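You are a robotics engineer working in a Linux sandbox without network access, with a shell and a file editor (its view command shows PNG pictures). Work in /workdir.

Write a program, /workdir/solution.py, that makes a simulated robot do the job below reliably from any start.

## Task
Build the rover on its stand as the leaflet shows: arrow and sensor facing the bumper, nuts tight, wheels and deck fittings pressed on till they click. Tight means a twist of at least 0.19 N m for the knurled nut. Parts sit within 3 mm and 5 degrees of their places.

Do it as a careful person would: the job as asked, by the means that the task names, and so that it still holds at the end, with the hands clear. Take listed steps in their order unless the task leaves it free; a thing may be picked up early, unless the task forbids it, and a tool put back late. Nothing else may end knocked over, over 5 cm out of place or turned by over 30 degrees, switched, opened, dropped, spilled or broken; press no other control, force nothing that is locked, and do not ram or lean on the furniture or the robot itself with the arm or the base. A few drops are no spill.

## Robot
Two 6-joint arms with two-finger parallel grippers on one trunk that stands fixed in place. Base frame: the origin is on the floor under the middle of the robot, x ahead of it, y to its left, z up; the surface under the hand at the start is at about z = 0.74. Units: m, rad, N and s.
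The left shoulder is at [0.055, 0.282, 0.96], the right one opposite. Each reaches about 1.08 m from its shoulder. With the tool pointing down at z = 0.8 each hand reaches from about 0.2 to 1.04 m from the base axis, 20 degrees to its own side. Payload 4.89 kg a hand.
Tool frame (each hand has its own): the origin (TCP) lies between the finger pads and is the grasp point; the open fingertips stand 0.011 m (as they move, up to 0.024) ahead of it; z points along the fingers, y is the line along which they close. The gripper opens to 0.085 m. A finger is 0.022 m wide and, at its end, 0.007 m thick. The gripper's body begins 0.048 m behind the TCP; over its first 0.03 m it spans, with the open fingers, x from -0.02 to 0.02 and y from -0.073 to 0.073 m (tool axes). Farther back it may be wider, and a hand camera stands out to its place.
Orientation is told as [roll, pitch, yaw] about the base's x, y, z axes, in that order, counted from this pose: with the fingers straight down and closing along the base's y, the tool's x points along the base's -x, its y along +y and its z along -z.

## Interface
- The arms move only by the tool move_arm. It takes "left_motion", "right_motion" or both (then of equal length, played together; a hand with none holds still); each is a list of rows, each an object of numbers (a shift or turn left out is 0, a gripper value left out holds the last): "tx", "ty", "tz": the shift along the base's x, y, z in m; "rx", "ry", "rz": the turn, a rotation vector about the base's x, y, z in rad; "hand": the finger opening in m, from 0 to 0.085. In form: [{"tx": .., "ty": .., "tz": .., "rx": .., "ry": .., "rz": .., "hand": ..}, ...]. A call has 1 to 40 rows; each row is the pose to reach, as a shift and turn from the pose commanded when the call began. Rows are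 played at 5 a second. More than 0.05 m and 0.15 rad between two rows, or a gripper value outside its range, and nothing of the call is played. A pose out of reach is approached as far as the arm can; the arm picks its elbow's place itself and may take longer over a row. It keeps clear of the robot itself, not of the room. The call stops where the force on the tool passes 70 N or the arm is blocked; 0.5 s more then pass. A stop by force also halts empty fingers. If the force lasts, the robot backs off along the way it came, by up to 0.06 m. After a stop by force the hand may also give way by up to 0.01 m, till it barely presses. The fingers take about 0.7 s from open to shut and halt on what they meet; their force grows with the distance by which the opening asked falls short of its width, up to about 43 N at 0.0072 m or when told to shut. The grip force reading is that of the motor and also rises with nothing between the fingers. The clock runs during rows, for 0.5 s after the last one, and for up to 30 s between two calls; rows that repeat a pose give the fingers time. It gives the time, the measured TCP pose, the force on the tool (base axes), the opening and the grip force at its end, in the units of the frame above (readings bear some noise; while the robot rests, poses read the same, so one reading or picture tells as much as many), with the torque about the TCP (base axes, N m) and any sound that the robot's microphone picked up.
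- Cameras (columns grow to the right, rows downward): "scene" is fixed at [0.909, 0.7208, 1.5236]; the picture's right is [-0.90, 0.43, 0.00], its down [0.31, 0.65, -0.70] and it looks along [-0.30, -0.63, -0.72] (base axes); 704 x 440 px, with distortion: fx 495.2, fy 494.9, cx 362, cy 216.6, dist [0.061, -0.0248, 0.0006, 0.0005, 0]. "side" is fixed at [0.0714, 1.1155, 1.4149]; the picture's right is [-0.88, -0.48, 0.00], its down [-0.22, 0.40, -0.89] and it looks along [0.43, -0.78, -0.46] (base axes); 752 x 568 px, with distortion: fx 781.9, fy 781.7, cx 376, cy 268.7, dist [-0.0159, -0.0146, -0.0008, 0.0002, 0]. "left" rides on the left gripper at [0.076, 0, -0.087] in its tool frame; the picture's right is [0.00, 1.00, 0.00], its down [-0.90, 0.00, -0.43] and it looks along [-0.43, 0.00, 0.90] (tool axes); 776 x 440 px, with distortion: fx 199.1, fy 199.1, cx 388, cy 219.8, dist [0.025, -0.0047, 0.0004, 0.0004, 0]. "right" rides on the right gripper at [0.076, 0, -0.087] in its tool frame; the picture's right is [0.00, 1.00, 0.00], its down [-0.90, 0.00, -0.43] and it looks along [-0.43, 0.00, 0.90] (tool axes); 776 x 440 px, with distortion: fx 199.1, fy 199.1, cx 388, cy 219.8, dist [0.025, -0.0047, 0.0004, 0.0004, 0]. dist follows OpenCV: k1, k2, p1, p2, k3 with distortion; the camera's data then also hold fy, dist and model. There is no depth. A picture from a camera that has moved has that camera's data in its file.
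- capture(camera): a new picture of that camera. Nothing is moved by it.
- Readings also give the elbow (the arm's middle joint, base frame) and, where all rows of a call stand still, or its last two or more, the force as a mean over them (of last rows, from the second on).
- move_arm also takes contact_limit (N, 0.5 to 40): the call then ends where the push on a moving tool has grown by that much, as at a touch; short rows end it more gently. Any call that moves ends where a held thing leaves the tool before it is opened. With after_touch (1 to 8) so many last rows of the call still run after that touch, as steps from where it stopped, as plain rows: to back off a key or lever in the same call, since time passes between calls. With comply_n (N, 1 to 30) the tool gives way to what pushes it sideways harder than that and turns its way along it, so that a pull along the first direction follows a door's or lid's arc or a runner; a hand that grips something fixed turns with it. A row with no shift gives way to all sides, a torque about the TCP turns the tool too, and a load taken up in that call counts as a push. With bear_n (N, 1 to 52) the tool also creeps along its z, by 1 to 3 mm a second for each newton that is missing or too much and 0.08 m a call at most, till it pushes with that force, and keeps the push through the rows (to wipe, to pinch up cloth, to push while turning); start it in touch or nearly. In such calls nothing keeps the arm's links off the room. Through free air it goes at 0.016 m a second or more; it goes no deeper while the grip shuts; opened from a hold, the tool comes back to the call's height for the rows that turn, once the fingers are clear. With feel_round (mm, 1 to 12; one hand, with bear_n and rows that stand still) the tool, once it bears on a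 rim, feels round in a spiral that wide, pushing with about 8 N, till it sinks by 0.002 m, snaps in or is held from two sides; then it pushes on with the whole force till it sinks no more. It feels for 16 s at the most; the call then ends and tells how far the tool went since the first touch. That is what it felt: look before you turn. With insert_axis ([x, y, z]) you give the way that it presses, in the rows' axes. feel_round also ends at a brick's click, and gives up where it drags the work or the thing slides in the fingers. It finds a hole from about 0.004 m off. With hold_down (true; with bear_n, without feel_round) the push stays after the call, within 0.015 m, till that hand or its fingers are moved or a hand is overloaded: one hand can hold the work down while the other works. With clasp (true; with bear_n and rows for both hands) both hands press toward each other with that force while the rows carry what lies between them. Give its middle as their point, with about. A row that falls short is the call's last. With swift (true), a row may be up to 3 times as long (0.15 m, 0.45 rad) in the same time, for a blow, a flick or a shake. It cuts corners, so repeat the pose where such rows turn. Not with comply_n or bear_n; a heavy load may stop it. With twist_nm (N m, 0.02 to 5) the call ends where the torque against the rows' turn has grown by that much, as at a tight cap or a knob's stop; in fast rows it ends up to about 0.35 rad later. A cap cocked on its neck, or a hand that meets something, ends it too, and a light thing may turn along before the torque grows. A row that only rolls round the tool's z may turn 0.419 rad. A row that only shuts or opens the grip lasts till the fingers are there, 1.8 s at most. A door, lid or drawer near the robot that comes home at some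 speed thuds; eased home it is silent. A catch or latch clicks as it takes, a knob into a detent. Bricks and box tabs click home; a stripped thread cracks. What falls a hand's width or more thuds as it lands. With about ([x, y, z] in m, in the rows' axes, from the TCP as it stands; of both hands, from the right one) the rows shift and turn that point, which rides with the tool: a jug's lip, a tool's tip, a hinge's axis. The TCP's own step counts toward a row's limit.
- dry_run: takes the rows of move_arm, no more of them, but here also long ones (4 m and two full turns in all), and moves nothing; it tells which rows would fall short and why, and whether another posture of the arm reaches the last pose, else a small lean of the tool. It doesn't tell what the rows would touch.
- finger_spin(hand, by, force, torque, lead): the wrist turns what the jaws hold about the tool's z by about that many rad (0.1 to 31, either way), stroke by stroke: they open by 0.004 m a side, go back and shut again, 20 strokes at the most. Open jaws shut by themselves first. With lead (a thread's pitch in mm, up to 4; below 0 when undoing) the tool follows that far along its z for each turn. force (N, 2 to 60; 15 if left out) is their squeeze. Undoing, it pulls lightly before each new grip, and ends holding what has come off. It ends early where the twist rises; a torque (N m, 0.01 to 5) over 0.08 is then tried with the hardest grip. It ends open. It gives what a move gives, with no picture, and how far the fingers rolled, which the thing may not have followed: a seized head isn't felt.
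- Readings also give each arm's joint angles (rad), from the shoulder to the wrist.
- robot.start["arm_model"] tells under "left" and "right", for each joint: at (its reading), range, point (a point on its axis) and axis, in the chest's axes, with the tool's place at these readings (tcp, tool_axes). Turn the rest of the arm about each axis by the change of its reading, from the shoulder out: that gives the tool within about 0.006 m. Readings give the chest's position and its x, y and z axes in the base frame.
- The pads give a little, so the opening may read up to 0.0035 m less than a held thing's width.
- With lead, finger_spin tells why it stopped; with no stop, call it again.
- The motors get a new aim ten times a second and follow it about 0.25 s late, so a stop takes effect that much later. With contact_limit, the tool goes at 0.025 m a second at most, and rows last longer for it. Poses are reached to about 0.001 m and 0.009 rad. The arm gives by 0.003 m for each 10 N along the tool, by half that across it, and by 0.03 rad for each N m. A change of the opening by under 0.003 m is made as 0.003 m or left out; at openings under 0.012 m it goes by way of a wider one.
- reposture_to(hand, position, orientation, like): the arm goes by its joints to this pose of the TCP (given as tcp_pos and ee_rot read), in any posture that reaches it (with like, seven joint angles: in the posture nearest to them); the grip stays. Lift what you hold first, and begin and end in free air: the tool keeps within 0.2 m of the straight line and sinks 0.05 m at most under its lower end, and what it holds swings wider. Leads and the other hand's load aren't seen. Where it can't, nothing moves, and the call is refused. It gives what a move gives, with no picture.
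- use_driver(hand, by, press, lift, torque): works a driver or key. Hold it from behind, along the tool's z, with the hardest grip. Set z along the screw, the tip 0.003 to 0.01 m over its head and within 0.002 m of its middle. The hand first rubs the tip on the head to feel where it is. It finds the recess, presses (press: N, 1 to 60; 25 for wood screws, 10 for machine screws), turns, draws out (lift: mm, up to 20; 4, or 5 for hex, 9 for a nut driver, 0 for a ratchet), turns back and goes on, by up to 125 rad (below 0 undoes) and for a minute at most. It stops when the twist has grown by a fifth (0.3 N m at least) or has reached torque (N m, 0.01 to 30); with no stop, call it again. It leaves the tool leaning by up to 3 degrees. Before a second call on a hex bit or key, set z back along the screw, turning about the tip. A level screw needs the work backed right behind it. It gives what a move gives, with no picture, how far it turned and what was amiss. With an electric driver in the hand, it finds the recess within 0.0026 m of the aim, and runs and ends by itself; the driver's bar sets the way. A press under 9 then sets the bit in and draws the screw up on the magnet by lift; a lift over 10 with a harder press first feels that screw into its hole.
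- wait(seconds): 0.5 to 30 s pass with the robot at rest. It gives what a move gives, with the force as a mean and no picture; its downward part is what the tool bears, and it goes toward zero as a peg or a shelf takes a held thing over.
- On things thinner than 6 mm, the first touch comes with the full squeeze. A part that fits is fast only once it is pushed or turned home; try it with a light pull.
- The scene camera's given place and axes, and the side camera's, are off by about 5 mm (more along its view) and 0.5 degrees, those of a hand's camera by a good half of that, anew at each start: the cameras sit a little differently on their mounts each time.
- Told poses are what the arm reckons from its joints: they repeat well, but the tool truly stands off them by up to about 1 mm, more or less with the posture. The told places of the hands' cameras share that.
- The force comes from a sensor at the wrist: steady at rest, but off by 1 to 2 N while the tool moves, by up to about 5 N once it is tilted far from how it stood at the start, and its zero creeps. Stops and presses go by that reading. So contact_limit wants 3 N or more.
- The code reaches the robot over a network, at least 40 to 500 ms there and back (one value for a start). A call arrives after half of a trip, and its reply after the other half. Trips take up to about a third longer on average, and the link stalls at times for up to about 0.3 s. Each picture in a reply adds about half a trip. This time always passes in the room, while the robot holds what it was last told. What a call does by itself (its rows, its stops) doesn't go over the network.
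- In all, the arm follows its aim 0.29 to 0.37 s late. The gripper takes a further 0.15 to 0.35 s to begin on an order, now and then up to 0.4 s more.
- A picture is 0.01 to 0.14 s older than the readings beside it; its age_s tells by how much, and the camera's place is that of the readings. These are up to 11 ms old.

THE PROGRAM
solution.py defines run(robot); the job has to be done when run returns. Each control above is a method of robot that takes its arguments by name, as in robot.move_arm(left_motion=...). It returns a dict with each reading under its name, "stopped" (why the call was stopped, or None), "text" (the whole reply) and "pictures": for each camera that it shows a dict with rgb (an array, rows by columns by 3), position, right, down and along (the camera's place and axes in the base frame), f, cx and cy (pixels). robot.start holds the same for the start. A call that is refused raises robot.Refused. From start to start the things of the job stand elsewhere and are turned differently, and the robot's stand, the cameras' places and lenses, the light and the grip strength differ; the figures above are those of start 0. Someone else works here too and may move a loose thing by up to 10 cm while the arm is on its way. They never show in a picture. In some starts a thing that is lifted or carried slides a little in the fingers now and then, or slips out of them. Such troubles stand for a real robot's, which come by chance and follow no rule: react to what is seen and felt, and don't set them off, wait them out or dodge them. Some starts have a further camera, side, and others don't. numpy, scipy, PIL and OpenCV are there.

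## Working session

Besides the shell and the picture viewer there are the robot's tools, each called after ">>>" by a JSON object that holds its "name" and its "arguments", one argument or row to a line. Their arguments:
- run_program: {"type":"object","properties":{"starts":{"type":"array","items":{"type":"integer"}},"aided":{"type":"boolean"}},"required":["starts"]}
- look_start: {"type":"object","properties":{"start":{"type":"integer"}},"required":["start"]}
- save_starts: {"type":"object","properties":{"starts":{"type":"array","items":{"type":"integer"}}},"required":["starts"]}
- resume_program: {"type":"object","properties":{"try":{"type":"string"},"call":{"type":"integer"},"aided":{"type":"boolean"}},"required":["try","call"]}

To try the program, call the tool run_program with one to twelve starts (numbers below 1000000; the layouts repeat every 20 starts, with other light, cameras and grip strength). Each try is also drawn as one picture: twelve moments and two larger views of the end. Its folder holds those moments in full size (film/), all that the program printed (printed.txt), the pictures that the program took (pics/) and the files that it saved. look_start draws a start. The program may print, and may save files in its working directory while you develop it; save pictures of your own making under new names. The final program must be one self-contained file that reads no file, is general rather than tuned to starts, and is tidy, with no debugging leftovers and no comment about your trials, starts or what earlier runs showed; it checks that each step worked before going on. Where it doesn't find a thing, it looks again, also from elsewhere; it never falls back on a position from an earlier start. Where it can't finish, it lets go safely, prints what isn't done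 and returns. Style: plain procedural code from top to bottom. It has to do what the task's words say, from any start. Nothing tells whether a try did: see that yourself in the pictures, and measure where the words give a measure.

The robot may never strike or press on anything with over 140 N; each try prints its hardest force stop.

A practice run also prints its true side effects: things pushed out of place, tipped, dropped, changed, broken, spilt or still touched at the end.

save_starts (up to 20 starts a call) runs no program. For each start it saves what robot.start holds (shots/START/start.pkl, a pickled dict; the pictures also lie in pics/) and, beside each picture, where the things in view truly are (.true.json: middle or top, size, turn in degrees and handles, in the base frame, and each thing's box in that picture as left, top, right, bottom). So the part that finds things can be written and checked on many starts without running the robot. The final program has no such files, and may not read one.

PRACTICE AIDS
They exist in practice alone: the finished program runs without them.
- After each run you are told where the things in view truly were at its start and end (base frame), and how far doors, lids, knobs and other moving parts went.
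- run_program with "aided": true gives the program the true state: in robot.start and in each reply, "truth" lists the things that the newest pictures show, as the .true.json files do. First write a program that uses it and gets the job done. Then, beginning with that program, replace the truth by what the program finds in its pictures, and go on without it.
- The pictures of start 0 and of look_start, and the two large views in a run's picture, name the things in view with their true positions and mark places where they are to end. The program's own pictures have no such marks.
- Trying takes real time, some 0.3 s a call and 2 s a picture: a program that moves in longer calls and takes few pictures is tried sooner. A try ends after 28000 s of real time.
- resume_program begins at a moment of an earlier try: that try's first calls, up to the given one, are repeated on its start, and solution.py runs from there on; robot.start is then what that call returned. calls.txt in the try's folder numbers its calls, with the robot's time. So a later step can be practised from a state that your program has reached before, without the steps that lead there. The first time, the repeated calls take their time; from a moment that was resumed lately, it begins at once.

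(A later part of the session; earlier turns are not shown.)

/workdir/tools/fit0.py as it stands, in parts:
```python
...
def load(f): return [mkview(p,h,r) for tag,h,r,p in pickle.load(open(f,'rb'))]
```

```bash
cd /workdir; ls; wc -l src/* tools/*; ls runs tmp
```

```text
pics
runs
shots
solution.py
src
start0
tmp
tools
   52 src/a_head.py
  197 src/b_shapes.py
  141 src/c_arm.py
   19 tools/ba.py
    1 tools/build.sh
  127 tools/fit0.py
   27 tools/geo.py
   12 tools/truth.py
    1 tools/x.sh
   39 tools/xlib.py
  616 total
runs:
002_start4
003_start0
004_start6
005_start6
006_start6
007_start6
008_start6
009_start6
010_start6
011_start12
011_start13
011_start14
011_start17

tmp:
a.png
b.png
c1.pkl
c2.pkl
c3.pkl
c6.pkl
m1.py
m2.py
m3.py
m4.py
m5.py
m6.py
sc0.png
sc1.png
sc2.png
survey.py
x1.py
x2.py
x3.py
x4.py
x5.py
x6.py
```

```bash
cd /workdir; cat src/a_head.py src/b_shapes.py
```

```text
import cv2
import numpy as np
from scipy.spatial.transform import Rotation

MM = 0.001
X, Y, Z = np.eye(3)


# ---------------------------------------------------------------- poses (4 x 4 matrices)

def pose(at=(0, 0, 0), turn=(0, 0, 0)):
    """Pose from a place and either a rotation vector or a rotation matrix."""
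    out = np.eye(4)
    out[:3, :3] = turn if np.ndim(turn) == 2 else Rotation.from_rotvec(turn).as_matrix()
    out[:3, 3] = at
    return out


def inverse(frame):
    return pose(-frame[:3, :3].T @ frame[:3, 3], frame[:3, :3].T)


def apply(frame, points):
    return np.asarray(points) @ frame[:3, :3].T + frame[:3, 3]


def shifted(frame, by):
    return pose(frame[:3, 3] + by, frame[:3, :3])


def nudged(frame, step):
    """The frame shifted by step[:3] and turned about its own origin by step[3:], in base axes."""
    return pose(frame[:3, 3] + step[:3], Rotation.from_rotvec(step[3:]).as_matrix() @ frame[:3, :3])


def step_between(start, end):
    turn = Rotation.from_matrix(end[:3, :3] @ start[:3, :3].T).as_rotvec()
    return np.r_[end[:3, 3] - start[:3, 3], turn]


def length(vector):
    return float(np.linalg.norm(vector))


def unit(vectors):
    return vectors / np.maximum(np.linalg.norm(vectors, axis=-1, keepdims=True), 1e-12)


def angle(a, b):
    return float(np.arccos(np.clip(unit(a) @ unit(b), -1, 1)))


# ---------------------------------------------------------------- shapes (given in mm)

def solid(colour, low, high, is_round=False):
    """A convex solid between two rings of corners: its planes and its edges."""
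    low, high = np.array(low, float) * MM, np.array(high, float) * MM
    n = len(low)
    this, following = np.arange(n), np.roll(np.arange(n), -1)
    middle = (low.mean(0) + high.mean(0)) / 2
    cap = np.cross(low[1] - low[0], low[2] - low[1])
    normals = unit(np.vstack([np.cross(low[following] - low, high - low), cap, cap]))
    anchors = np.vstack([low, low[0], high[0]])
    normals *= np.sign(((anchors - middle) * normals).sum(1))[:, None]
    return {"colour": colour, "normals": normals, "offsets": (normals * anchors).sum(1),
            "corners": np.vstack([low, high]),
            "starts": np.vstack([low, high, low[following]]),
            "ends": np.vstack([low[following], high[following], high[following]]),
            "faces": np.c_[np.tile(this, 3), np.r_[np.full(n, n), np.full(n, n + 1), following]],
            "smooth": np.r_[np.zeros(2 * n, bool), np.full(n, is_round)]}


def prism(colour, outline, span, axis=2, is_round=False, taper=1.0):
    """An outline drawn out along one axis; the outline's coordinates are the two next axes."""
    outline = np.array(outline, float)
    centre = outline.mean(0)
    rings = [np.roll(np.c_[centre + (outline - centre) * scale, np.full(len(outline), level)], axis - 2, 1)
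             for scale, level in zip((1.0, taper), span)]
    return solid(colour, *rings, is_round)


def box(colour, *spans):
    """A box from three spans; a single number stands for a span of that much to either side."""
    x, y, z = [(-span, span) if np.isscalar(span) else span for span in spans]
    return prism(colour, [(x[0], y[0]), (x[1], y[0]), (x[1], y[1]), (x[0], y[1])], z)


def rod(colour, radius, span, at=(0, 0), axis=2, end_radius=None):
    turns = np.linspace(0, 2 * np.pi, 12 if radius < 5 else 20 if radius < 15 else 36, endpoint=False)
    outline = at + np.c_[np.cos(turns), np.sin(turns)] * radius / np.cos(turns[1] / 2) ** 0.5
    return prism(colour, outline, span, axis, True, (end_radius or radius) / radius)


def depths(shape, points):
    """How far each point lies outside each solid of the shape (below 0: inside)."""
    return np.maximum.reduceat(points @ shape["normals"].T - shape["offsets"], shape["first"], 1)


def skin_points(part, spacing):
    """Points spread over the faces of one solid, with their normals."""
    points, normals = [], []
    for normal, offset in zip(part["normals"], part["offsets"]):
        corners = part["corners"][np.abs(part["corners"] @ normal - offset) < 1e-6]
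        along = unit(corners[1] - corners[0])
        axes = np.array([along, np.cross(normal, along)])
        flat = corners @ axes.T
        lines = []
        for low, high in zip(flat.min(0), flat.max(0)):
            count = int((high - low) / spacing + 0.5) or 1
            lines.append(low + (high - low) * (np.arange(count) + 0.5) / count)
        grid = np.stack(np.meshgrid(*lines), -1).reshape(-1, 2) @ axes + normal * offset
        grid = grid[(grid @ part["normals"].T - part["offsets"]).max(1) < 1e-6]
        points.append(grid)
        normals.append(np.tile(normal, (len(grid), 1)))
    return np.vstack(points), np.vstack(normals)


def make_shape(solids, spacing=2.0):
    """Join solids into one shape with points on its edges and on its skin."""
    def joined(key):
        return np.concatenate([part[key] for part in solids])

    first = np.cumsum([0] + [len(part["offsets"]) for part in solids])[:-1]
    starts, runs = joined("starts"), joined("ends") - joined("starts")
    counts = np.maximum(1, np.round(np.linalg.norm(runs, axis=1) / (spacing * MM))).astype(int)
    edge = np.repeat(np.arange(len(starts)), counts)
    share = np.concatenate([(np.arange(count) + 0.5) / count for count in counts])
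    corners = joined("corners")
    centre = (corners.min(0) + corners.max(0)) / 2
    shape = {"solids": solids, "normals": joined("normals"), "offsets": joined("offsets"), "first": first,
             "colours": np.array([part["colour"] for part in solids]), "corners": corners, "centre": centre,
             "radius": np.linalg.norm(corners - centre, axis=1).max(),
             "edge points": starts[edge] + runs[edge] * share[:, None], "edge ways": unit(runs)[edge],
             "edge faces": np.vstack([part["faces"] + at for part, at in zip(solids, first)])[edge],
             "edge smooth": joined("smooth")[edge],
             "edge solid": np.repeat(np.arange(len(solids)), [len(part["starts"]) for part in solids])[edge]}
    skins = [skin_points(part, 1.5 * spacing * MM) for part in solids]
    points, normals = (np.vstack(column) for column in zip(*skins))
    colours = np.repeat(shape["colours"], [len(skin[0]) for skin in skins])
    outer = depths(shape, points + normals * 0.02 * MM).min(1) > 0
    shape.update({"skin": points[outer], "skin normals": normals[outer], "skin colours": colours[outer]})
    return shape


def cast(shape, origins, ways):
    """Where rays first meet the shape (in lengths of their ways; inf for a miss), and on which solid."""
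    slope = ways @ shape["normals"].T
    slope[np.abs(slope) < 1e-12] = 1e-12
    reach = (shape["offsets"] - origins @ shape["normals"].T) / slope
    enter = np.maximum.reduceat(np.where(slope < 0, reach, -np.inf), shape["first"], -1)
    leave = np.minimum.reduceat(np.where(slope > 0, reach, np.inf), shape["first"], -1)
    enter[(enter > leave) | (leave < 0)] = np.inf
    return enter.min(-1), enter.argmin(-1)


def chassis_solids():
    """Chassis on its stand. Origin: top middle of the plate; x points away from the bumper."""
    solids = [box("red", 88, 55.2, (-3, 0)), box("black", (-98.7, -88), 49, (4, 15.2)),
              box("red", (-88, -85.4), 45, (0, 12)), box("black", 88.6, 41.7, (-25, -3))]
    for end in (1, -1):
        axle, post = end * 53.5, (end * 78, 0)
        solids += [rod("steel", 6, (0, 27), post), rod("steel", 3, (27, 41.3), post),
                   rod("steel", 3, (41.3, 44.5), post, end_radius=2),
                   box("red", (axle - 16.5, axle + 16.5), 2.8, (0, 11)),
                   box("red", (end * 16.7, end * 19.3), 10, (0, 6)),
                   box("red", 10, (end * 36, end * 38.6), (0, 6)),
                   box("black", 15.2, (end * 55.3, end * 61.2), (-25, 0))]
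        for side in (1, -1):
            solids.append(box("red", (axle - 16.4, axle + 16.4), (side * 53.3, side * 55.8), (0, 7.8)))
            solids += [box("red", (axle + wall * 13.8, axle + wall * 16.4), (side * 29, side * 53.3), (0, 7.8))
                       for wall in (1, -1)]
    return solids


def deck_solids():
    """Origin: middle of the top face; the arrow points along -x."""
    face = (-0.5, 0.05)
    return [box("white", 88.1, 28.1, (-8, 0)), prism("red", [(-53.4, -10), (-53.4, 10), (-64.7, 0)], face),
            rod("black", 3.2, face, (78, 0)), rod("black", 3.2, face, (-78, 0)),
            rod("black", 2.9, face, (44, 17)), rod("black", 4.9, face, (44, -15)),
            box("black", (12.7, 17.3), 7.9, face), box("black", (-13.3, -8.7), 15.9, face),
            box("black", (-45, -35), 5, face)]


def tray_solids(has_holder):
    """Origin: on the tray, between the outer faces of its two gearboxes; y points the shafts' way."""
    if not has_holder:
        return [box("card", (-82, 165), (-68, 232), (-8.7, 0))]
    return [box("card", (-160, 84), (-55, 221), (-8.7, 0)), box("card", (-147, -102), (-47, 212), (0, 10))]


SHAPES = {
    "chassis": make_shape(chassis_solids(), 3),
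    "deck": make_shape(deck_solids()),
    "left tray": make_shape(tray_solids(False), 6),
    "right tray": make_shape(tray_solids(True), 6),
    # Motor and wheel: y is the axle, pointing away from the rover.
    "motor": make_shape([box("yellow", 12.7, (-21, 0), 12.7), rod("steel", 12.6, (-43.6, -21), axis=1),
                         rod("black", 12.4, (-47.5, -43.6), axis=1), rod("brass", 4, (0, 7), axis=1),
                         rod("steel", 2.3, (7, 17), axis=1), rod("steel", 2.3, (17, 20.5), axis=1, end_radius=0.8)]),
    "wheel": make_shape([rod("black", 27.7, (-8.6, 8.6), axis=1), rod("white", 19, (-9, 9), axis=1),
                         rod("blue", 8.6, (9, 10.3), axis=1), rod("black", 2.7, (-9.05, -8), axis=1)], 3),
    "battery": make_shape([box("blue", 15.5, 34.5, 12.2)], 3),
    "nut": make_shape([rod("brass", 12.3, (-7.3, 7.3)), rod("black", 3.2, (-7.35, 7.35))]),
    # Deck fittings: the origin comes to lie on the deck's top, z points up.
    "board": make_shape([box("black", 18.1, 24.1, (0, 10)), box("green", 18.1, 24.1, (10, 11.6)),
                         box("steel", (-5.8, 6.2), (11.5, 24.8), (11.6, 17.6)),
                         box("black", (-5.9, 6.5), (-9, 3.4), (11.6, 12.6)),
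                         rod("steel", 2.8, (11.6, 16.5), (-9.7, -16.8)), rod("steel", 2.8, (11.6, 16.5), (-2.6, -16.8)),
                         box("black", (11, 15), 7.5, (-7.5, 0)), box("black", (-15, -11), 15.5, (-7.5, 0))]),
    "sensor": make_shape([box("teal", 7.7, 7.7, (0, 42.5)), box("teal", (-5.8, 8.7), 22.6, (42.5, 64.6)),
                          box("teal", 4.6, 4.6, (-7.5, 0))]
                         + [rod(colour, radius, span, (side * 12, 53.6), axis=0) for side in (1, -1)
                            for colour, radius, span in (("steel", 8, (-13.9, -5.8)), ("black", 6.3, (-14, -13)))]),
    "antenna": make_shape([rod("black", 6.3, (0, 24)), rod("black", 3.8, (24, 78.5), end_radius=2.6),
                           rod("black", 2.7, (-7.5, 0))]),
    "beacon": make_shape([rod("black", 4.6, (-7, 0)), rod("black", 9.3, (0, 5.4)), rod("orange", 9.1, (5.4, 22.5)),
                          rod("orange", 9.1, (22.5, 25.7), end_radius=7),
                          rod("orange", 7, (25.7, 28.3), end_radius=3)]),
}


def fingertip(opening):
    """How far the fingertips stand ahead of the TCP; the fingers swing forward as they shut."""
    return np.sqrt(0.0575 ** 2 - (opening / 2 - 0.0055) ** 2) - 0.033


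def gripper_shape(opening, whole=True):
    """The gripper in its tool frame; not whole: only what its own camera can see."""
    key = ("gripper", round(opening / MM), whole)
    if key not in SHAPES:
        half, tip = key[1] / 2, fingertip(opening) / MM
        knuckle = (63 + min(7, half * 0.3), -64 - half * 0.61)
        solids = [prism("black", [(-30, -48), (30, -48), (42, -80), (36, -97), (-36, -97), (-42, -80)], (-19, 19), 0)]
        for side in (1, -1):
            link = [(half + 2, tip - 38), (half + 13.5, tip - 38), (half + 32, tip - 47),
                    (knuckle[0], knuckle[1] + 4), (knuckle[0] - 4, knuckle[1] - 6), (8, -85)]
            link = cv2.convexHull(np.float32(link) * np.float32([side, 1]))[:, 0]
            solids += [box("black", 11, (side * half, side * (half + 7)), (tip - 38, tip)),
                       box("black", 11, (side * (half + 7), side * (half + 13.5)), (tip - 40, tip - 6.5)),
                       prism("black", link, (-19, 19), 0)]
        solids.append(rod("black", 38, (-170, -97)))
        if whole:
            solids += [box("black", (62, 99), 22, (-118, -81)), box("black", (35, 70), 10, (-128, -100)),
                       box("black", (-56, -30), 22, (-123, -81))]
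        SHAPES[key] = make_shape(solids, 4)
    return SHAPES[key]
```

```bash
cd /workdir; cat src/c_arm.py; cat tmp/survey.py
```

```text
# ---------------------------------------------------------------- moving the arms

HANDS = {"left": 1, "right": -1}
DOWN = np.diag([-1.0, 1.0, -1.0])
CAMERA_MOUNT = pose((0.0763, 0, -0.0868), unit(np.array([[0, 1, 0], [-0.9028, 0, -0.4301], [-0.4301, 0, 0.9028]])).T)
OPEN = 0.085


def upright(at, spin=0.0, lean=(0, 0, 0)):
    """A tool pose: fingers down, spun about the vertical, then leaned by a rotation vector."""
    return pose(at, (Rotation.from_rotvec(lean) * Rotation.from_rotvec(Z * spin)).as_matrix() @ DOWN)


def read_tool(job, hand):
    """The tool's measured pose, in the frame that the hand's camera works in."""
    reply = job["reply"]
    turn = Rotation.from_euler("xyz", reply[hand + "_ee_rot"]).as_matrix() @ DOWN
    return pose(reply[hand + "_tcp_pos"] + job[hand]["offset"], turn)


def read_force(job, hand):
    return np.array(job["reply"][hand + "_force"])


def read_opening(job, hand):
    return job["reply"][hand + "_opening"]


def arm_frames(model, joints):
    """Points and axes of the joints, and the tool's pose, for these joint angles."""
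    carried, points, axes = pose(model["chest"]), [], []
    for point, axis, change in zip(model["point"], model["axis"], joints - model["at"]):
        points.append(apply(carried, point))
        axes.append(carried[:3, :3] @ axis)
        turn = cv2.Rodrigues(axis * change)[0]
        carried = carried @ pose(point - turn @ point, turn)
    return np.array(points), np.array(axes), carried @ pose(model["tcp"], model["tool_axes"].T)


def solve_joints(model, goal, joints):
    """Joint angles near the given ones that bring the tool to the goal, or None."""
    for _ in range(12):
        points, axes, tool = arm_frames(model, joints)
        error = step_between(tool, goal)
        if length(error) < 1e-3:
            free = model["range"][:, 1] > model["range"][:, 0]
            room = np.minimum(joints - model["range"][:, 0], model["range"][:, 1] - joints)
            bent = joints[3] > 0.3 and abs(np.sin(joints[5])) > 0.3
            return joints if bent and room[free].min() > 0.08 else None
        jacobian = np.c_[np.cross(axes, tool[:3, 3] - points), axes].T
        step = jacobian.T @ np.linalg.solve(jacobian @ jacobian.T + 1e-5 * np.eye(6), error)
        joints = joints + step * min(1.0, 0.6 / np.abs(step).max())
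    return None


def spin_and_lean(model, tool):
    """Undo upright(); the spin is counted the way round that the wrist can follow."""
    lean = unit(np.cross(-Z, tool[:3, 2])) * angle(-Z, tool[:3, 2])
    level = Rotation.from_rotvec(-lean).as_matrix() @ tool[:3, :3] @ DOWN
    out = tool[:3, 3] - 0.24 * tool[:3, 2] - model["point"][0]
    bearing = np.arctan2(out[1], out[0]) + np.sign(model["point"][0, 1]) * 0.2
    return bearing + (np.arctan2(level[1, 0], level[0, 0]) - bearing + np.pi) % (2 * np.pi) - np.pi, lean


def way_between(model, start, goal, stride=0.045, turn_stride=0.13):
    """Evenly spaced tool poses along the straight way to the goal, the goal included."""
    ends = [np.hstack([tool[:3, 3], *spin_and_lean(model, tool)]) for tool in (start, goal)]
    change = ends[1] - ends[0]
    count = int(max(length(change[:3]) / stride, (abs(change[3]) + length(change[4:])) / turn_stride)) + 1
    stages = [ends[0] + change * (i + 1) / count for i in range(count)]
    return [upright(stage[:3], stage[3], stage[4:]) for stage in stages]


def joints_at(job, hand, goal):
    """The arm's joint angles at a tool pose, or None if it is out of reach."""
    model = job[hand]["model"]
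    joints = model["at"]
    for tool in way_between(model, arm_frames(model, joints)[2], goal, 0.4, 1.0):
        joints = solve_joints(model, tool, joints) if joints is not None else None
    return joints


def rows_for(aim, tools):
    return [dict(zip(("tx", "ty", "tz", "rx", "ry", "rz"), map(float, step_between(aim, tool)))) for tool in tools]


def call(job, control, **arguments):
    """Run one control of the robot, keep its readings and count the clicks it heard."""
    job["reply"] = getattr(job["robot"], control)(**arguments)
    for line in job["reply"]["text"].splitlines():
        if line.startswith("heard"):
            job["clicks"] += line.count("snap") + line.count("click")
    return job["reply"]


def correct_aim(job, hand):
    """Keep the record of the commanded pose true to where the unloaded tool stands."""
    error = step_between(job[hand]["aim"], read_tool(job, hand))
    is_off = length(error[:3]) > 1.8 * MM or length(error[3:]) > 0.012
    job[hand]["aim"] = nudged(job[hand]["aim"], error * (1.0 if is_off else 0.25))
    return not is_off


def play(job, hand, tools, opening=None, **options):
    """Lead the tool through these poses. Returns False if it was stopped on the way."""
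    arm = job[hand]
    while tools:
        rows = rows_for(arm["aim"], tools[:40])
        count = next((i for i, row in enumerate(rows) if length([row["rx"], row["ry"], row["rz"]]) > 2.4), len(rows))
        if opening is not None:
            rows[0]["hand"], opening = float(opening), None
        start, arm["aim"] = arm["aim"], tools[count - 1]
        if call(job, "move_arm", **{hand + "_motion": rows[:count]}, **options)["stopped"]:
            line, tool = unit(arm["aim"][:3, 3] - start[:3, 3]), read_tool(job, hand)
            on_line = shifted(start, line * ((tool[:3, 3] - start[:3, 3]) @ line))
            near = np.abs(step_between(on_line, tool)).max() < 0.01
            arm["aim"] = on_line if near else tool
            return False
        tools = tools[count:]
    return True


def move(job, hand, goal, opening=None, stride=0.045):
    """Go straight to a pose in free air. Returns whether the tool is there."""
    for _ in range(3):
        if not play(job, hand, way_between(job[hand]["model"], job[hand]["aim"], goal, stride), opening):
            return False
        if correct_aim(job, hand):
            return True
    return False


def slide(job, hand, goal, stride, **options):
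    """Go straight to a pose slowly, where the tool may touch something. Returns False if stopped."""
    return play(job, hand, way_between(job[hand]["model"], job[hand]["aim"], goal, stride), **options)


def set_fingers(job, hand, opening):
    call(job, "move_arm", **{hand + "_motion": [{"hand": float(min(opening, OPEN))}]})


import pickle
def run(robot):
    job={'robot':robot,'reply':robot.start,'clicks':0}; LOG=[]
    for h in HANDS:
        m={k:np.array(v,float) for k,v in robot.start['arm_model'][h].items()}; m['chest']=np.array(robot.start['chest position'])
        job[h]={'model':m,'offset':np.zeros(3)}; job[h]['aim']=read_tool(job,h)
    TR=[]
    def cap(h,tag):
        r=robot.capture(camera=h); LOG.append((tag,h,{k:v for k,v in job['reply'].items() if k not in('pictures','truth','arm_model')},r['pictures'][h])); TR[:]=[t for t in TR if not any(t['name']==u['name'] and t['centre']==u['centre'] for u in r['truth'])]+r['truth']
    def go(h,T):
        if joints_at(job,h,T) is None: print('no ik',h,T[:3,3]); return False
        if not move(job,h,T): print('short',h,T[:3,3],job['reply']['stopped'],read_tool(job,h)[:3,3]); return False
        return True
    def aim(h,t,d,tilt,spin,tag):
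        T=upright((0,0,0),spin,-tilt*np.array([-np.sin(spin),np.cos(spin),0]))
        if go(h,shifted(T,t-T[:3,:3]@(np.array([-0.15,0,1])*d+CAMERA_MOUNT[:3,3]))): cap(h,tag)
    T={}
    for t in robot.start['truth']: T.setdefault(t['name'],[]).append(np.array(t['centre']))
    A=T['stub antenna'][0]; C=np.array([A[0]-0.138,A[1]+0.33,0.775])
    for h in HANDS: cap(h,'start')
    for h,s in (('right',-1),('left',1)):
        go(h,upright((job[h]['aim'][0,3],job[h]['aim'][1,3],1.07)))
        for dx,dy in ((0,0.2),(0.2,0.2),(0.17,0.47),(-0.02,0.47)):
            if go(h,upright((C[0]+dx,C[1]+s*dy,1.07))): cap(h,'high')
        go(h,upright((0.45,C[1]+s*0.5,1.07)))
    for h,s in (('right',-1),('left',1)):
        for tilt,spin in ((0,-1.5),(0.6,-1.0),(0,0),(0.6,0),(0.6,1.0),(0,1.5)): aim(h,C,0.2,tilt,spin*s,'chassis')
        go(h,shifted(job[h]['aim'],Z*0.08))
        for dx,dy in ((0.0,0.22),(0.13,0.22),(0.13,0.42),(0,0.42)): aim(h,C+[dx,s*dy,-0.02],0.27,0,0,'mid')
        for n in (('knurled nut','controller board','range sensor','signal beacon','stub antenna') if s<0 else ('battery pack',)):
            for P in T[n]:
                P=np.r_[P[:2],0.76]
                for tilt,spin in ((0.45,-0.9),(0,0),(0.45,0.9)): aim(h,P,0.215,tilt,spin,n)
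        go(h,upright((0.45,C[1]+s*0.5,1.07)))
    pickle.dump(LOG,open('log.pkl','wb')); pickle.dump((TR,robot.start['arm_model']),open('truth.pkl','wb'))
```

```bash
cd /workdir; cat tools/fit0.py; cat tools/truth.py tools/geo.py
```

```text
"""offline model measuring"""
import sys,pickle; sys.path.insert(0,'/workdir/tools')
exec(open('/workdir/src/a_head.py').read())
import geo
np.set_printoptions(suppress=True,linewidth=200,precision=2)
def solid(colour, low, high, smooth=False):
    n=len(low); mid=(low.mean(0)+high.mean(0))/2
    nx=np.roll(np.arange(n),-1)
    side=unit(np.cross(low[nx]-low,high-low)); side*=np.sign(((low-mid)*side).sum(1))[:,None]
    cap=unit(np.cross(low[1]-low[0],low[2]-low[1])); cap*=np.sign((high[0]-mid)@cap)
    normals=np.vstack([side,-cap,cap]); offs=(normals*np.vstack([low,low[0],high[0]])).sum(1)
    i=np.arange(n)
    return dict(colour=colour,normals=normals,offsets=offs,a=np.vstack([low,high,low[nx]]),b=np.vstack([low[nx],high[nx],high[nx]]),
       faces=np.c_[np.r_[i,i,i],np.r_[np.full(n,n),np.full(n,n+1),nx]],smooth=np.r_[np.zeros(2*n,bool),np.full(n,smooth)])
def box(c,x,y,z):
    x,y,z=[(-v,v) if np.isscalar(v) else v for v in (x,y,z)]
    ring=lambda h:np.array([[x[0],y[0],h],[x[1],y[0],h],[x[1],y[1],h],[x[0],y[1],h]])*MM
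    return solid(c,ring(z[0]),ring(z[1]))
def rod(c,r,span,at=(0,0),axis=2,n=32):
    r=(r,r) if np.isscalar(r) else r; t=np.arange(n)*2*np.pi/n
    ring=lambda r,h:np.roll(np.c_[at[0]+r*np.cos(t),at[1]+r*np.sin(t),np.full(n,h)],axis-2,1)*MM
    return solid(c,ring(r[0],span[0]),ring(r[1],span[1]),True)
def plate(c,pts,z):
    return solid(c,np.c_[pts,np.full(len(pts),z[0])]*MM,np.c_[pts,np.full(len(pts),z[1])]*MM)
def model(solids,counts=None,gap=1.5*MM):
    first=np.cumsum([0]+[len(s['offsets']) for s in solids])
    cat=lambda k:np.concatenate([s[k] for s in solids])
    a,b=cat('a'),cat('b'); faces=np.vstack([s['faces']+f for s,f in zip(solids,first)])
    own=np.concatenate([np.full(len(s['a']),i) for i,s in enumerate(solids)])
    if counts is None: counts=np.maximum(1,np.round(np.linalg.norm(b-a,axis=1)/gap)).astype(int)
    e=np.repeat(np.arange(len(a)),counts); t=np.concatenate([(np.arange(k)+.5)/k for k in counts])
    return dict(normals=cat('normals'),offsets=cat('offsets'),first=first[:-1],pts=a[e]+(b-a)[e]*t[:,None],dirs=unit(b-a)[e],faces=faces[e],smooth=cat('smooth')[e],own=own[e],counts=counts,colours=np.array([s['colour'] for s in solids]))
def cast(m,o,D):
    den=D@m['normals'].T; den[np.abs(den)<1e-12]=1e-12; t=(m['offsets']-m['normals']@o)/den
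    en=np.maximum.reduceat(np.where(den<0,t,-9),m['first'],1); ex=np.minimum.reduceat(np.where(den>0,t,9),m['first'],1)
    en[(en>ex)|(ex<0)]=np.inf
    return en.min(1),en.argmin(1)
def mkview(p,h,r=None):
    v=dict(p); v['hand']=h; R=Rotation.from_matrix(np.array([p['right'],p['down'],p['along']]).T).as_matrix()
    v['told']=pose(p['position'],R); v['img']=cv2.GaussianBlur(p['rgb'].astype(np.float32),(0,0),0.6); v['r']=r; v['adj']=np.eye(4)
    if r: v['tool']=pose(r[h+'_tcp_pos'],Rotation.from_euler('xyz',r[h+'_ee_rot']).as_matrix()@np.diag([-1.,1,-1]))
    return v
def pix(v,q):
    d=v['dist']; x=q[...,0]/q[...,2]; y=q[...,1]/q[...,2]; r2=np.minimum(x*x+y*y,6); k=1+d[0]*r2+d[1]*r2**2
    return np.stack([v['f']*(x*k+2*d[2]*x*y+d[3]*(r2+2*x*x))+v['cx'],v['fy']*(y*k+d[2]*(r2+2*y*y)+2*d[3]*x*y)+v['cy']],-1)
def visible(m,T,v,C,ymax=250,dmax=0.26):
    o=apply(inverse(T),C[:3,3]); fr=(m['normals']@o>m['offsets'])[m['faces']]
    i=np.nonzero(np.where(m['smooth'],fr[:,0]!=fr[:,1],fr.any(1)))[0]
    A=inverse(C)@T; q=apply(A,m['pts'][i]); u=pix(v,q)
    k=(q[:,2]>0.03)&(u[:,0]>8)&(u[:,0]<768)&(u[:,1]>8)&(u[:,1]<ymax)&(np.linalg.norm(q,axis=1)<dmax); i=i[k]
    D=m['pts'][i]-o; s=unit(np.cross(D,m['dirs'][i]))*0.25*MM
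    (t1,h1),(t2,h2)=cast(m,o,D+s),cast(m,o,D-s)
    ok=(((h1==m['own'][i])&np.isfinite(t1))|((h2==m['own'][i])&np.isfinite(t2)))&(np.minimum(t1,t2)>0.97)
    c1=np.where(np.isfinite(t1),m['colours'][h1],'bg'); c2=np.where(np.isfinite(t2),m['colours'][h2],'bg')
    return i[ok],(c1!=c2)[ok]
def search(m,T,v,C,i,R):
    A=inverse(C)@T; u=pix(v,apply(A,m['pts'][i])); t=unit(pix(v,apply(A,m['pts'][i]+m['dirs'][i]*1e-4))-u); n=np.c_[-t[:,1],t[:,0]]
    s=np.arange(-R-1,R+1.01,0.25); P=(u[:,None]+n[:,None]*s[None,:,None])
    pr=sum(cv2.remap(v['img'],*(P+t[:,None]*k).astype(np.float32).transpose(2,0,1),cv2.INTER_CUBIC) for k in (-.7,0,.7))/3
    g=np.linalg.norm(pr[:,6:]-pr[:,:-6],axis=2); s=s[3:-3]
    pk=(g[:,1:-1]>=g[:,2:])&(g[:,1:-1]>=g[:,:-2]); j=(g[:,1:-1]*pk*np.exp(-(s[1:-1]/R)**2)).argmax(1)+1; r=np.arange(len(i))
    a,b,c=g[r,j-1],g[r,j],g[r,j+1]; off=s[j]+0.25*np.clip(0.5*(a-c)/(a-2*b+c-1e-9),-1,1)
    return u+n*off[:,None],n,np.where(pk[r,j-1],np.clip((b-10)/25,0,1),0)
def solve(objs,views,corr,freecam=False,freeview=0,Rs=(4,3,2,2,1.5,1.5),shade=1.0,verbose=True):
    """objs: dict(build,par,free,T,views,dof)"""
    for R in Rs:
        idx={}; N=0
        def slot(k,n):
            nonlocal N
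            if k not in idx: idx[k]=np.arange(N,N+n); N+=n
            return idx[k]
        blocks=[]; stats=[]
        for oi,o in enumerate(objs):
            m=model(o['build'](o['par'])); ms=[model(o['build']({**o['par'],k:o['par'][k]+0.05}),m['counts']) for k in o['free']]
            for vi in o['views']:
                v=views[vi]; C=v['told']@corr[v['hand']]@v['adj']; T=o['T']
                i,col=visible(m,T,v,C,dmax=o.get('dmax',0.26))
                if len(i)<5: continue
                tg,n,w=search(m,T,v,C,i,R); w=w*np.where(col,1,shade)
                f=lambda C,T,m:((pix(v,apply(inverse(C)@T,m['pts'][i]))-tg)*n).sum(1)
                r=f(C,T,m); w=w/(1+(r/(R/3))**2)**2
                E=np.eye(6)*1e-5; cols=[slot(('o',oi),6)]; J=[(f(C,nudged(T,e),m)-r)/1e-5 for e in E]
                Jc=[(f(C@pose(e[:3],e[3:]),T,m)-r)/1e-5 for e in E]
                if freecam: cols.append(slot(v['hand'],6)); J+=Jc
                if freeview: cols.append(slot(('v',vi),6)); J+=Jc
                if ms: cols.append(slot(('p',id(o['par'])),len(ms))); J+=[(f(C,T,mm)-r)/0.05 for mm in ms]
                blocks.append((np.concatenate(cols),np.array(J).T,r,w)); stats.append((r,w))
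        H=np.zeros((N,N)); g=np.zeros(N)
        for c,J,r,w in blocks: H[np.ix_(c,c)]+=J.T@(J*w[:,None]); g[c]-=J.T@(r*w)
        for k,c in idx.items():
            if k[0]=='v':
                p=1/np.r_[[freeview*MM]*3,[freeview*0.002]*3]**2; H[c,c]+=p; g[c]-=p*step_between(np.eye(4),views[k[1]]['adj'])
            elif k[0]=='p': H[c,c]+=0.5
            elif k[0]=='o': H[c,c]+=np.where(objs[k[1]].get('dof',np.ones(6)),np.r_[1e4,1e4,1e4,10,10,10],1e14)
            else: H[c,c]+=np.r_[1e4,1e4,1e4,10,10,10]
        x=np.linalg.solve(H,g); done=set()
        for k,c in idx.items():
            if k[0]=='o': objs[k[1]]['T']=nudged(objs[k[1]]['T'],x[c])
            elif k[0]=='v': views[k[1]]['adj']=views[k[1]]['adj']@pose(x[c][:3],x[c][3:])
            elif k[0]=='p':
                o=[o for o in objs if id(o['par'])==k[1]][0]
                for name,d in zip(o['free'],x[c]): o['par'][name]+=d
            else: corr[k]=corr[k]@pose(x[c][:3],x[c][3:])
    r=np.concatenate([s[0] for s in stats]); w=np.concatenate([s[1] for s in stats])
    if verbose:
        print('n',len(r),'w',w.mean().round(2),'rms',np.sqrt((w*r*r).sum()/w.sum()).round(3),{h:step_between(np.eye(4),c)*1000 for h,c in corr.items()} if freecam else '')
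        for o in objs: print(o['build'].__name__,o['T'][:3,3]*1000,Rotation.from_matrix(o['T'][:3,:3]).as_euler('xyz',degrees=True),{k:round(float(o['par'][k]),1) for k in o['free']})
def overlay(o,v,corr,size=600):
    m=model(o['build'](o['par']),gap=0.7*MM); C=v['told']@corr[v['hand']]@v['adj']; i,col=visible(m,o['T'],v,C,440,1)
    u=pix(v,apply(inverse(C)@o['T'],m['pts'][i])); c=(u.min(0)+u.max(0))/2; s=size/(np.ptp(u,axis=0).max()+14)
    M=np.array([[s,0,size/2-s*c[0]],[0,s,size/2-s*c[1]]]); im=cv2.warpAffine(v['rgb'],M,(size,size),flags=cv2.INTER_CUBIC)
    im=(255*(im/255.)**0.75).astype(np.uint8)
    for p,k in zip((u-c)*s+size/2,col): cv2.circle(im,(int(p[0]*8),int(p[1]*8)),6,(0,255,0) if k else (0,255,255),-1,cv2.LINE_AA,3)
    return im[::-1,::-1]
def sheet(ims,n,f='/workdir/tmp/a.png'):
    ims=list(ims); ims+=[np.zeros_like(ims[0])]*(-len(ims)%n)
    cv2.imwrite(f,np.vstack([np.hstack(ims[i:i+n]) for i in range(0,len(ims),n)])[:,:,::-1])
def orthov(v,corr,T,w,h,res,u=(0,-1,0),d=(-1,0,0),o=(0,0,0),grid=10):
    a,b=np.meshgrid(np.arange(int(w/res))*res-w/2,np.arange(int(h/res))*res-h/2)
    P=(np.array(o)+a[...,None]*np.array(u)+b[...,None]*np.array(d))*MM
    m=pix(v,apply(inverse(v['told']@corr[v['hand']]@v['adj'])@T,P)).astype(np.float32)
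    im=cv2.remap(v['rgb'],m[...,0],m[...,1],cv2.INTER_CUBIC)
    if grid:
        k=(np.abs((a+grid/2)%grid-grid/2)<res*1.01)&(np.abs((b+grid/2)%grid-grid/2)<res*1.01); im[k]=(0,255,255)
        k=(np.abs(a)<res*3)&(np.abs(b)<res*3); im[k]=(255,0,255)
    return im
def load(f): return [mkview(p,h,r) for tag,h,r,p in pickle.load(open(f,'rb'))]
import json,glob,sys
def things(s):
    out=[]
    for f in sorted(glob.glob(f'/workdir/shots/{s}/pics/*.true.json')):
        for t in json.load(open(f))['things']:
            if not any(o['name']==t['name'] and o['centre']==t['centre'] for o in out): out.append(t)
    return out
if __name__=='__main__':
    for s in sys.argv[1:]:
        print('==',s)
        for t in sorted(things(s),key=lambda t:t['name']):
            print(t['name'],t['centre'],t['yaw'],t['tilt'],{k:v for k,v in t.items() if k not in('name','centre','yaw','tilt','box','size','foot_top_z')} or '')
import numpy as np, cv2, json, pickle
from scipy.spatial.transform import Rotation as Rot
def loadcam(png):
    c=json.load(open(png[:-4]+'.json')); c['rgb']=cv2.imread(png)[:,:,::-1].copy(); return c
def Kd(c): return np.array([[c['f'],0,c['cx']],[0,c.get('fy',c['f']),c['cy']],[0,0,1.]]),np.array(c.get('dist',[0]*5),float)
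def axes(c): return np.array([c['right'],c['down'],c['along']],float)
def proj(c,P):
    P=np.asarray(P,float); q=(P.reshape(-1,3)-c['position'])@axes(c).T
    K,d=Kd(c); x=q[:,0]/q[:,2]; y=q[:,1]/q[:,2]; r2=x*x+y*y
    k=1+d[0]*r2+d[1]*r2**2+d[4]*r2**3
    u=x*k+2*d[2]*x*y+d[3]*(r2+2*x*x); v=y*k+d[2]*(r2+2*y*y)+2*d[3]*x*y
    return np.stack([K[0,0]*u+K[0,2],K[1,1]*v+K[1,2]],1).reshape(P.shape[:-1]+(2,))
def ray(c,uv):
    K,d=Kd(c); p=cv2.undistortPoints(np.array(uv,float).reshape(-1,1,2),K,d).reshape(-1,2)
    r=np.c_[p,np.ones(len(p))]@axes(c); return r/np.linalg.norm(r,axis=1,keepdims=True)
def onz(c,uv,z):
    r=ray(c,uv); p=np.array(c['position']); return p+r*((z-p[2])/r[:,2:3])
def tri(obs):
    A=np.zeros((3,3));b=np.zeros(3)
    for c,uv in obs:
        r=ray(c,uv)[0]; M=np.eye(3)-np.outer(r,r); A+=M; b+=M@np.array(c['position'])
    return np.linalg.solve(A,b)
def ortho(c,o,u,v,w,h,res):
    a,b=np.meshgrid(np.arange(int(w/res))*res-w/2,np.arange(int(h/res))*res-h/2)
    P=np.array(o)+a[...,None]*np.array(u)+b[...,None]*np.array(v)
    m=proj(c,P).astype(np.float32)
    return cv2.remap(c['rgb'],m[...,0],m[...,1],cv2.INTER_CUBIC)
```

View /workdir/start0/pics/000_scene.png

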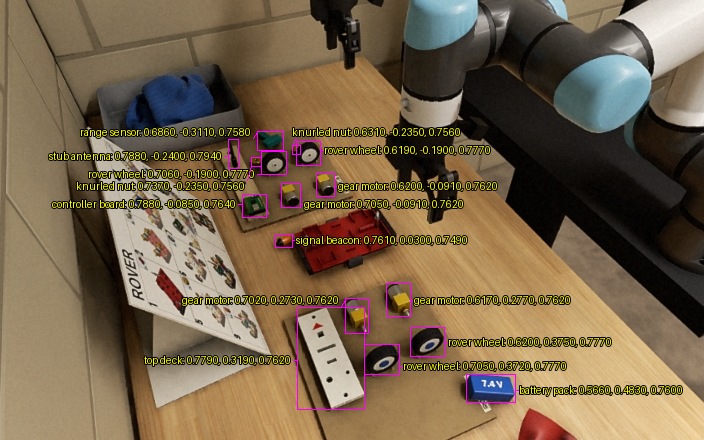

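```bash
cd /workdir; cat > tmp/v1.py <<'E'
import pickle,sys,cv2,numpy as np
L=pickle.load(open(sys.argv[1],'rb'))
print([(i,l[0],l[1][0]) for i,l in enumerate(L)])
idx=[int(a) for a in sys.argv[2:]]
ims=[L[i][3]['rgb'][::-1,::-1] for i in idx]
ims+=[np.zeros_like(ims[0])]*(len(ims)%2)
cv2.imwrite('tmp/a.png',np.vstack([np.hstack(ims[i:i+2]) for i in range(0,len(ims),2)])[:,:,::-1])
E
python3 tmp/v1.py runs/011_start14/log.pkl 2 3 4 5 6 7; python3 tools/truth.py 14; python3 -c "
import pickle
s=pickle.load(open('shots/0/start.pkl','rb')); print(s.keys()); print(s['pictures'].keys(), {k:v for k,v in s['pictures']['left'].items() if k!='rgb'})"
```

```text
[(0, 'start', 'l'), (1, 'start', 'r'), (2, 'high', 'r'), (3, 'high', 'r'), (4, 'high', 'r'), (5, 'high', 'l'), (6, 'high', 'l'), (7, 'high', 'l'), (8, 'high', 'l'), (9, 'chassis', 'r'), (10, 'chassis', 'r'), (11, 'chassis', 'r'), (12, 'chassis', 'r'), (13, 'chassis', 'r'), (14, 'chassis', 'r'), (15, 'mid', 'r'), (16, 'mid', 'r'), (17, 'mid', 'r'), (18, 'mid', 'r'), (19, 'knurled nut', 'r'), (20, 'knurled nut', 'r'), (21, 'knurled nut', 'r'), (22, 'knurled nut', 'r'), (23, 'knurled nut', 'r'), (24, 'knurled nut', 'r'), (25, 'controller board', 'r'), (26, 'controller board', 'r'), (27, 'controller board', 'r'), (28, 'range sensor', 'r'), (29, 'range sensor', 'r'), (30, 'range sensor', 'r'), (31, 'signal beacon', 'r'), (32, 'signal beacon', 'r'), (33, 'signal beacon', 'r'), (34, 'stub antenna', 'r'), (35, 'stub antenna', 'r'), (36, 'stub antenna', 'r'), (37, 'chassis', 'l'), (38, 'chassis', 'l'), (39, 'chassis', 'l'), (40, 'chassis', 'l'), (41, 'chassis', 'l'), (42, 'chassis', 'l'), (43, 'mid', 'l'), (44, 'mid', 'l'), (45, 'mid', 'l'), (46, 'mid', 'l'), (47, 'battery pack', 'l'), (48, 'battery pack', 'l'), (49, 'battery pack',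 'l')]
== 14
battery pack [0.567, 0.446, 0.761] -19.0 0 
controller board [0.788, -0.035, 0.764] -90.0 0 
gear motor [0.599, 0.297, 0.762] -96.0 90 
gear motor [0.684, 0.291, 0.762] -96.0 90 
gear motor [0.62, -0.041, 0.762] -90.0 90 
gear motor [0.705, -0.041, 0.762] -90.0 90 
knurled nut [0.579, -0.294, 0.75] -112.0 50 
knurled nut [0.657, -0.297, 0.752] 1.0 90 
range sensor [0.704, -0.28, 0.755] 31.0 95 
rover wheel [0.606, 0.396, 0.777] 175.0 90 
rover wheel [0.691, 0.389, 0.777] 175.0 90 
rover wheel [0.621, -0.14, 0.777] 180.0 90 
rover wheel [0.706, -0.14, 0.777] 180.0 90 
signal beacon [0.643, -0.188, 0.758] 165.0 92 
stub antenna [0.788, -0.19, 0.794] -90.0 0 
top deck [0.763, 0.333, 0.762] -4.0 0 
dict_keys(['stopped', 'text', 't', 'left_tcp_pos', 'left_ee_rot', 'left_force', 'left_wrist_torque', 'left_opening', 'left_grip_force', 'left_joint angles', 'left_elbow', 'right_tcp_pos', 'right_ee_rot', 'right_force', 'right_wrist_torque', 'right_opening', 'right_grip_force', 'right_joint angles', 'right_elbow', 'chest position', 'chest axes', 'pictures', 'arm_model'])
dict_keys(['scene', 'right', 'left', 'side']) {'position': array([0.5211, 0.268 , 1.1022]), 'right': array([ 6.e-04,  1.e+00, -0.e+00]), 'down': array([ 9.028e-01, -5.000e-04,  4.303e-01]), 'along': array([ 4.303e-01, -3.000e-04, -9.028e-01]), 'f': 199.1, 'cx': 388.0, 'cy': 219.8, 'fy': 199.1, 'dist': array([ 0.025 , -0.0047,  0.0004,  0.0004,  0.    ]), 'model': 'radial', 'age_s': 0.049}
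```

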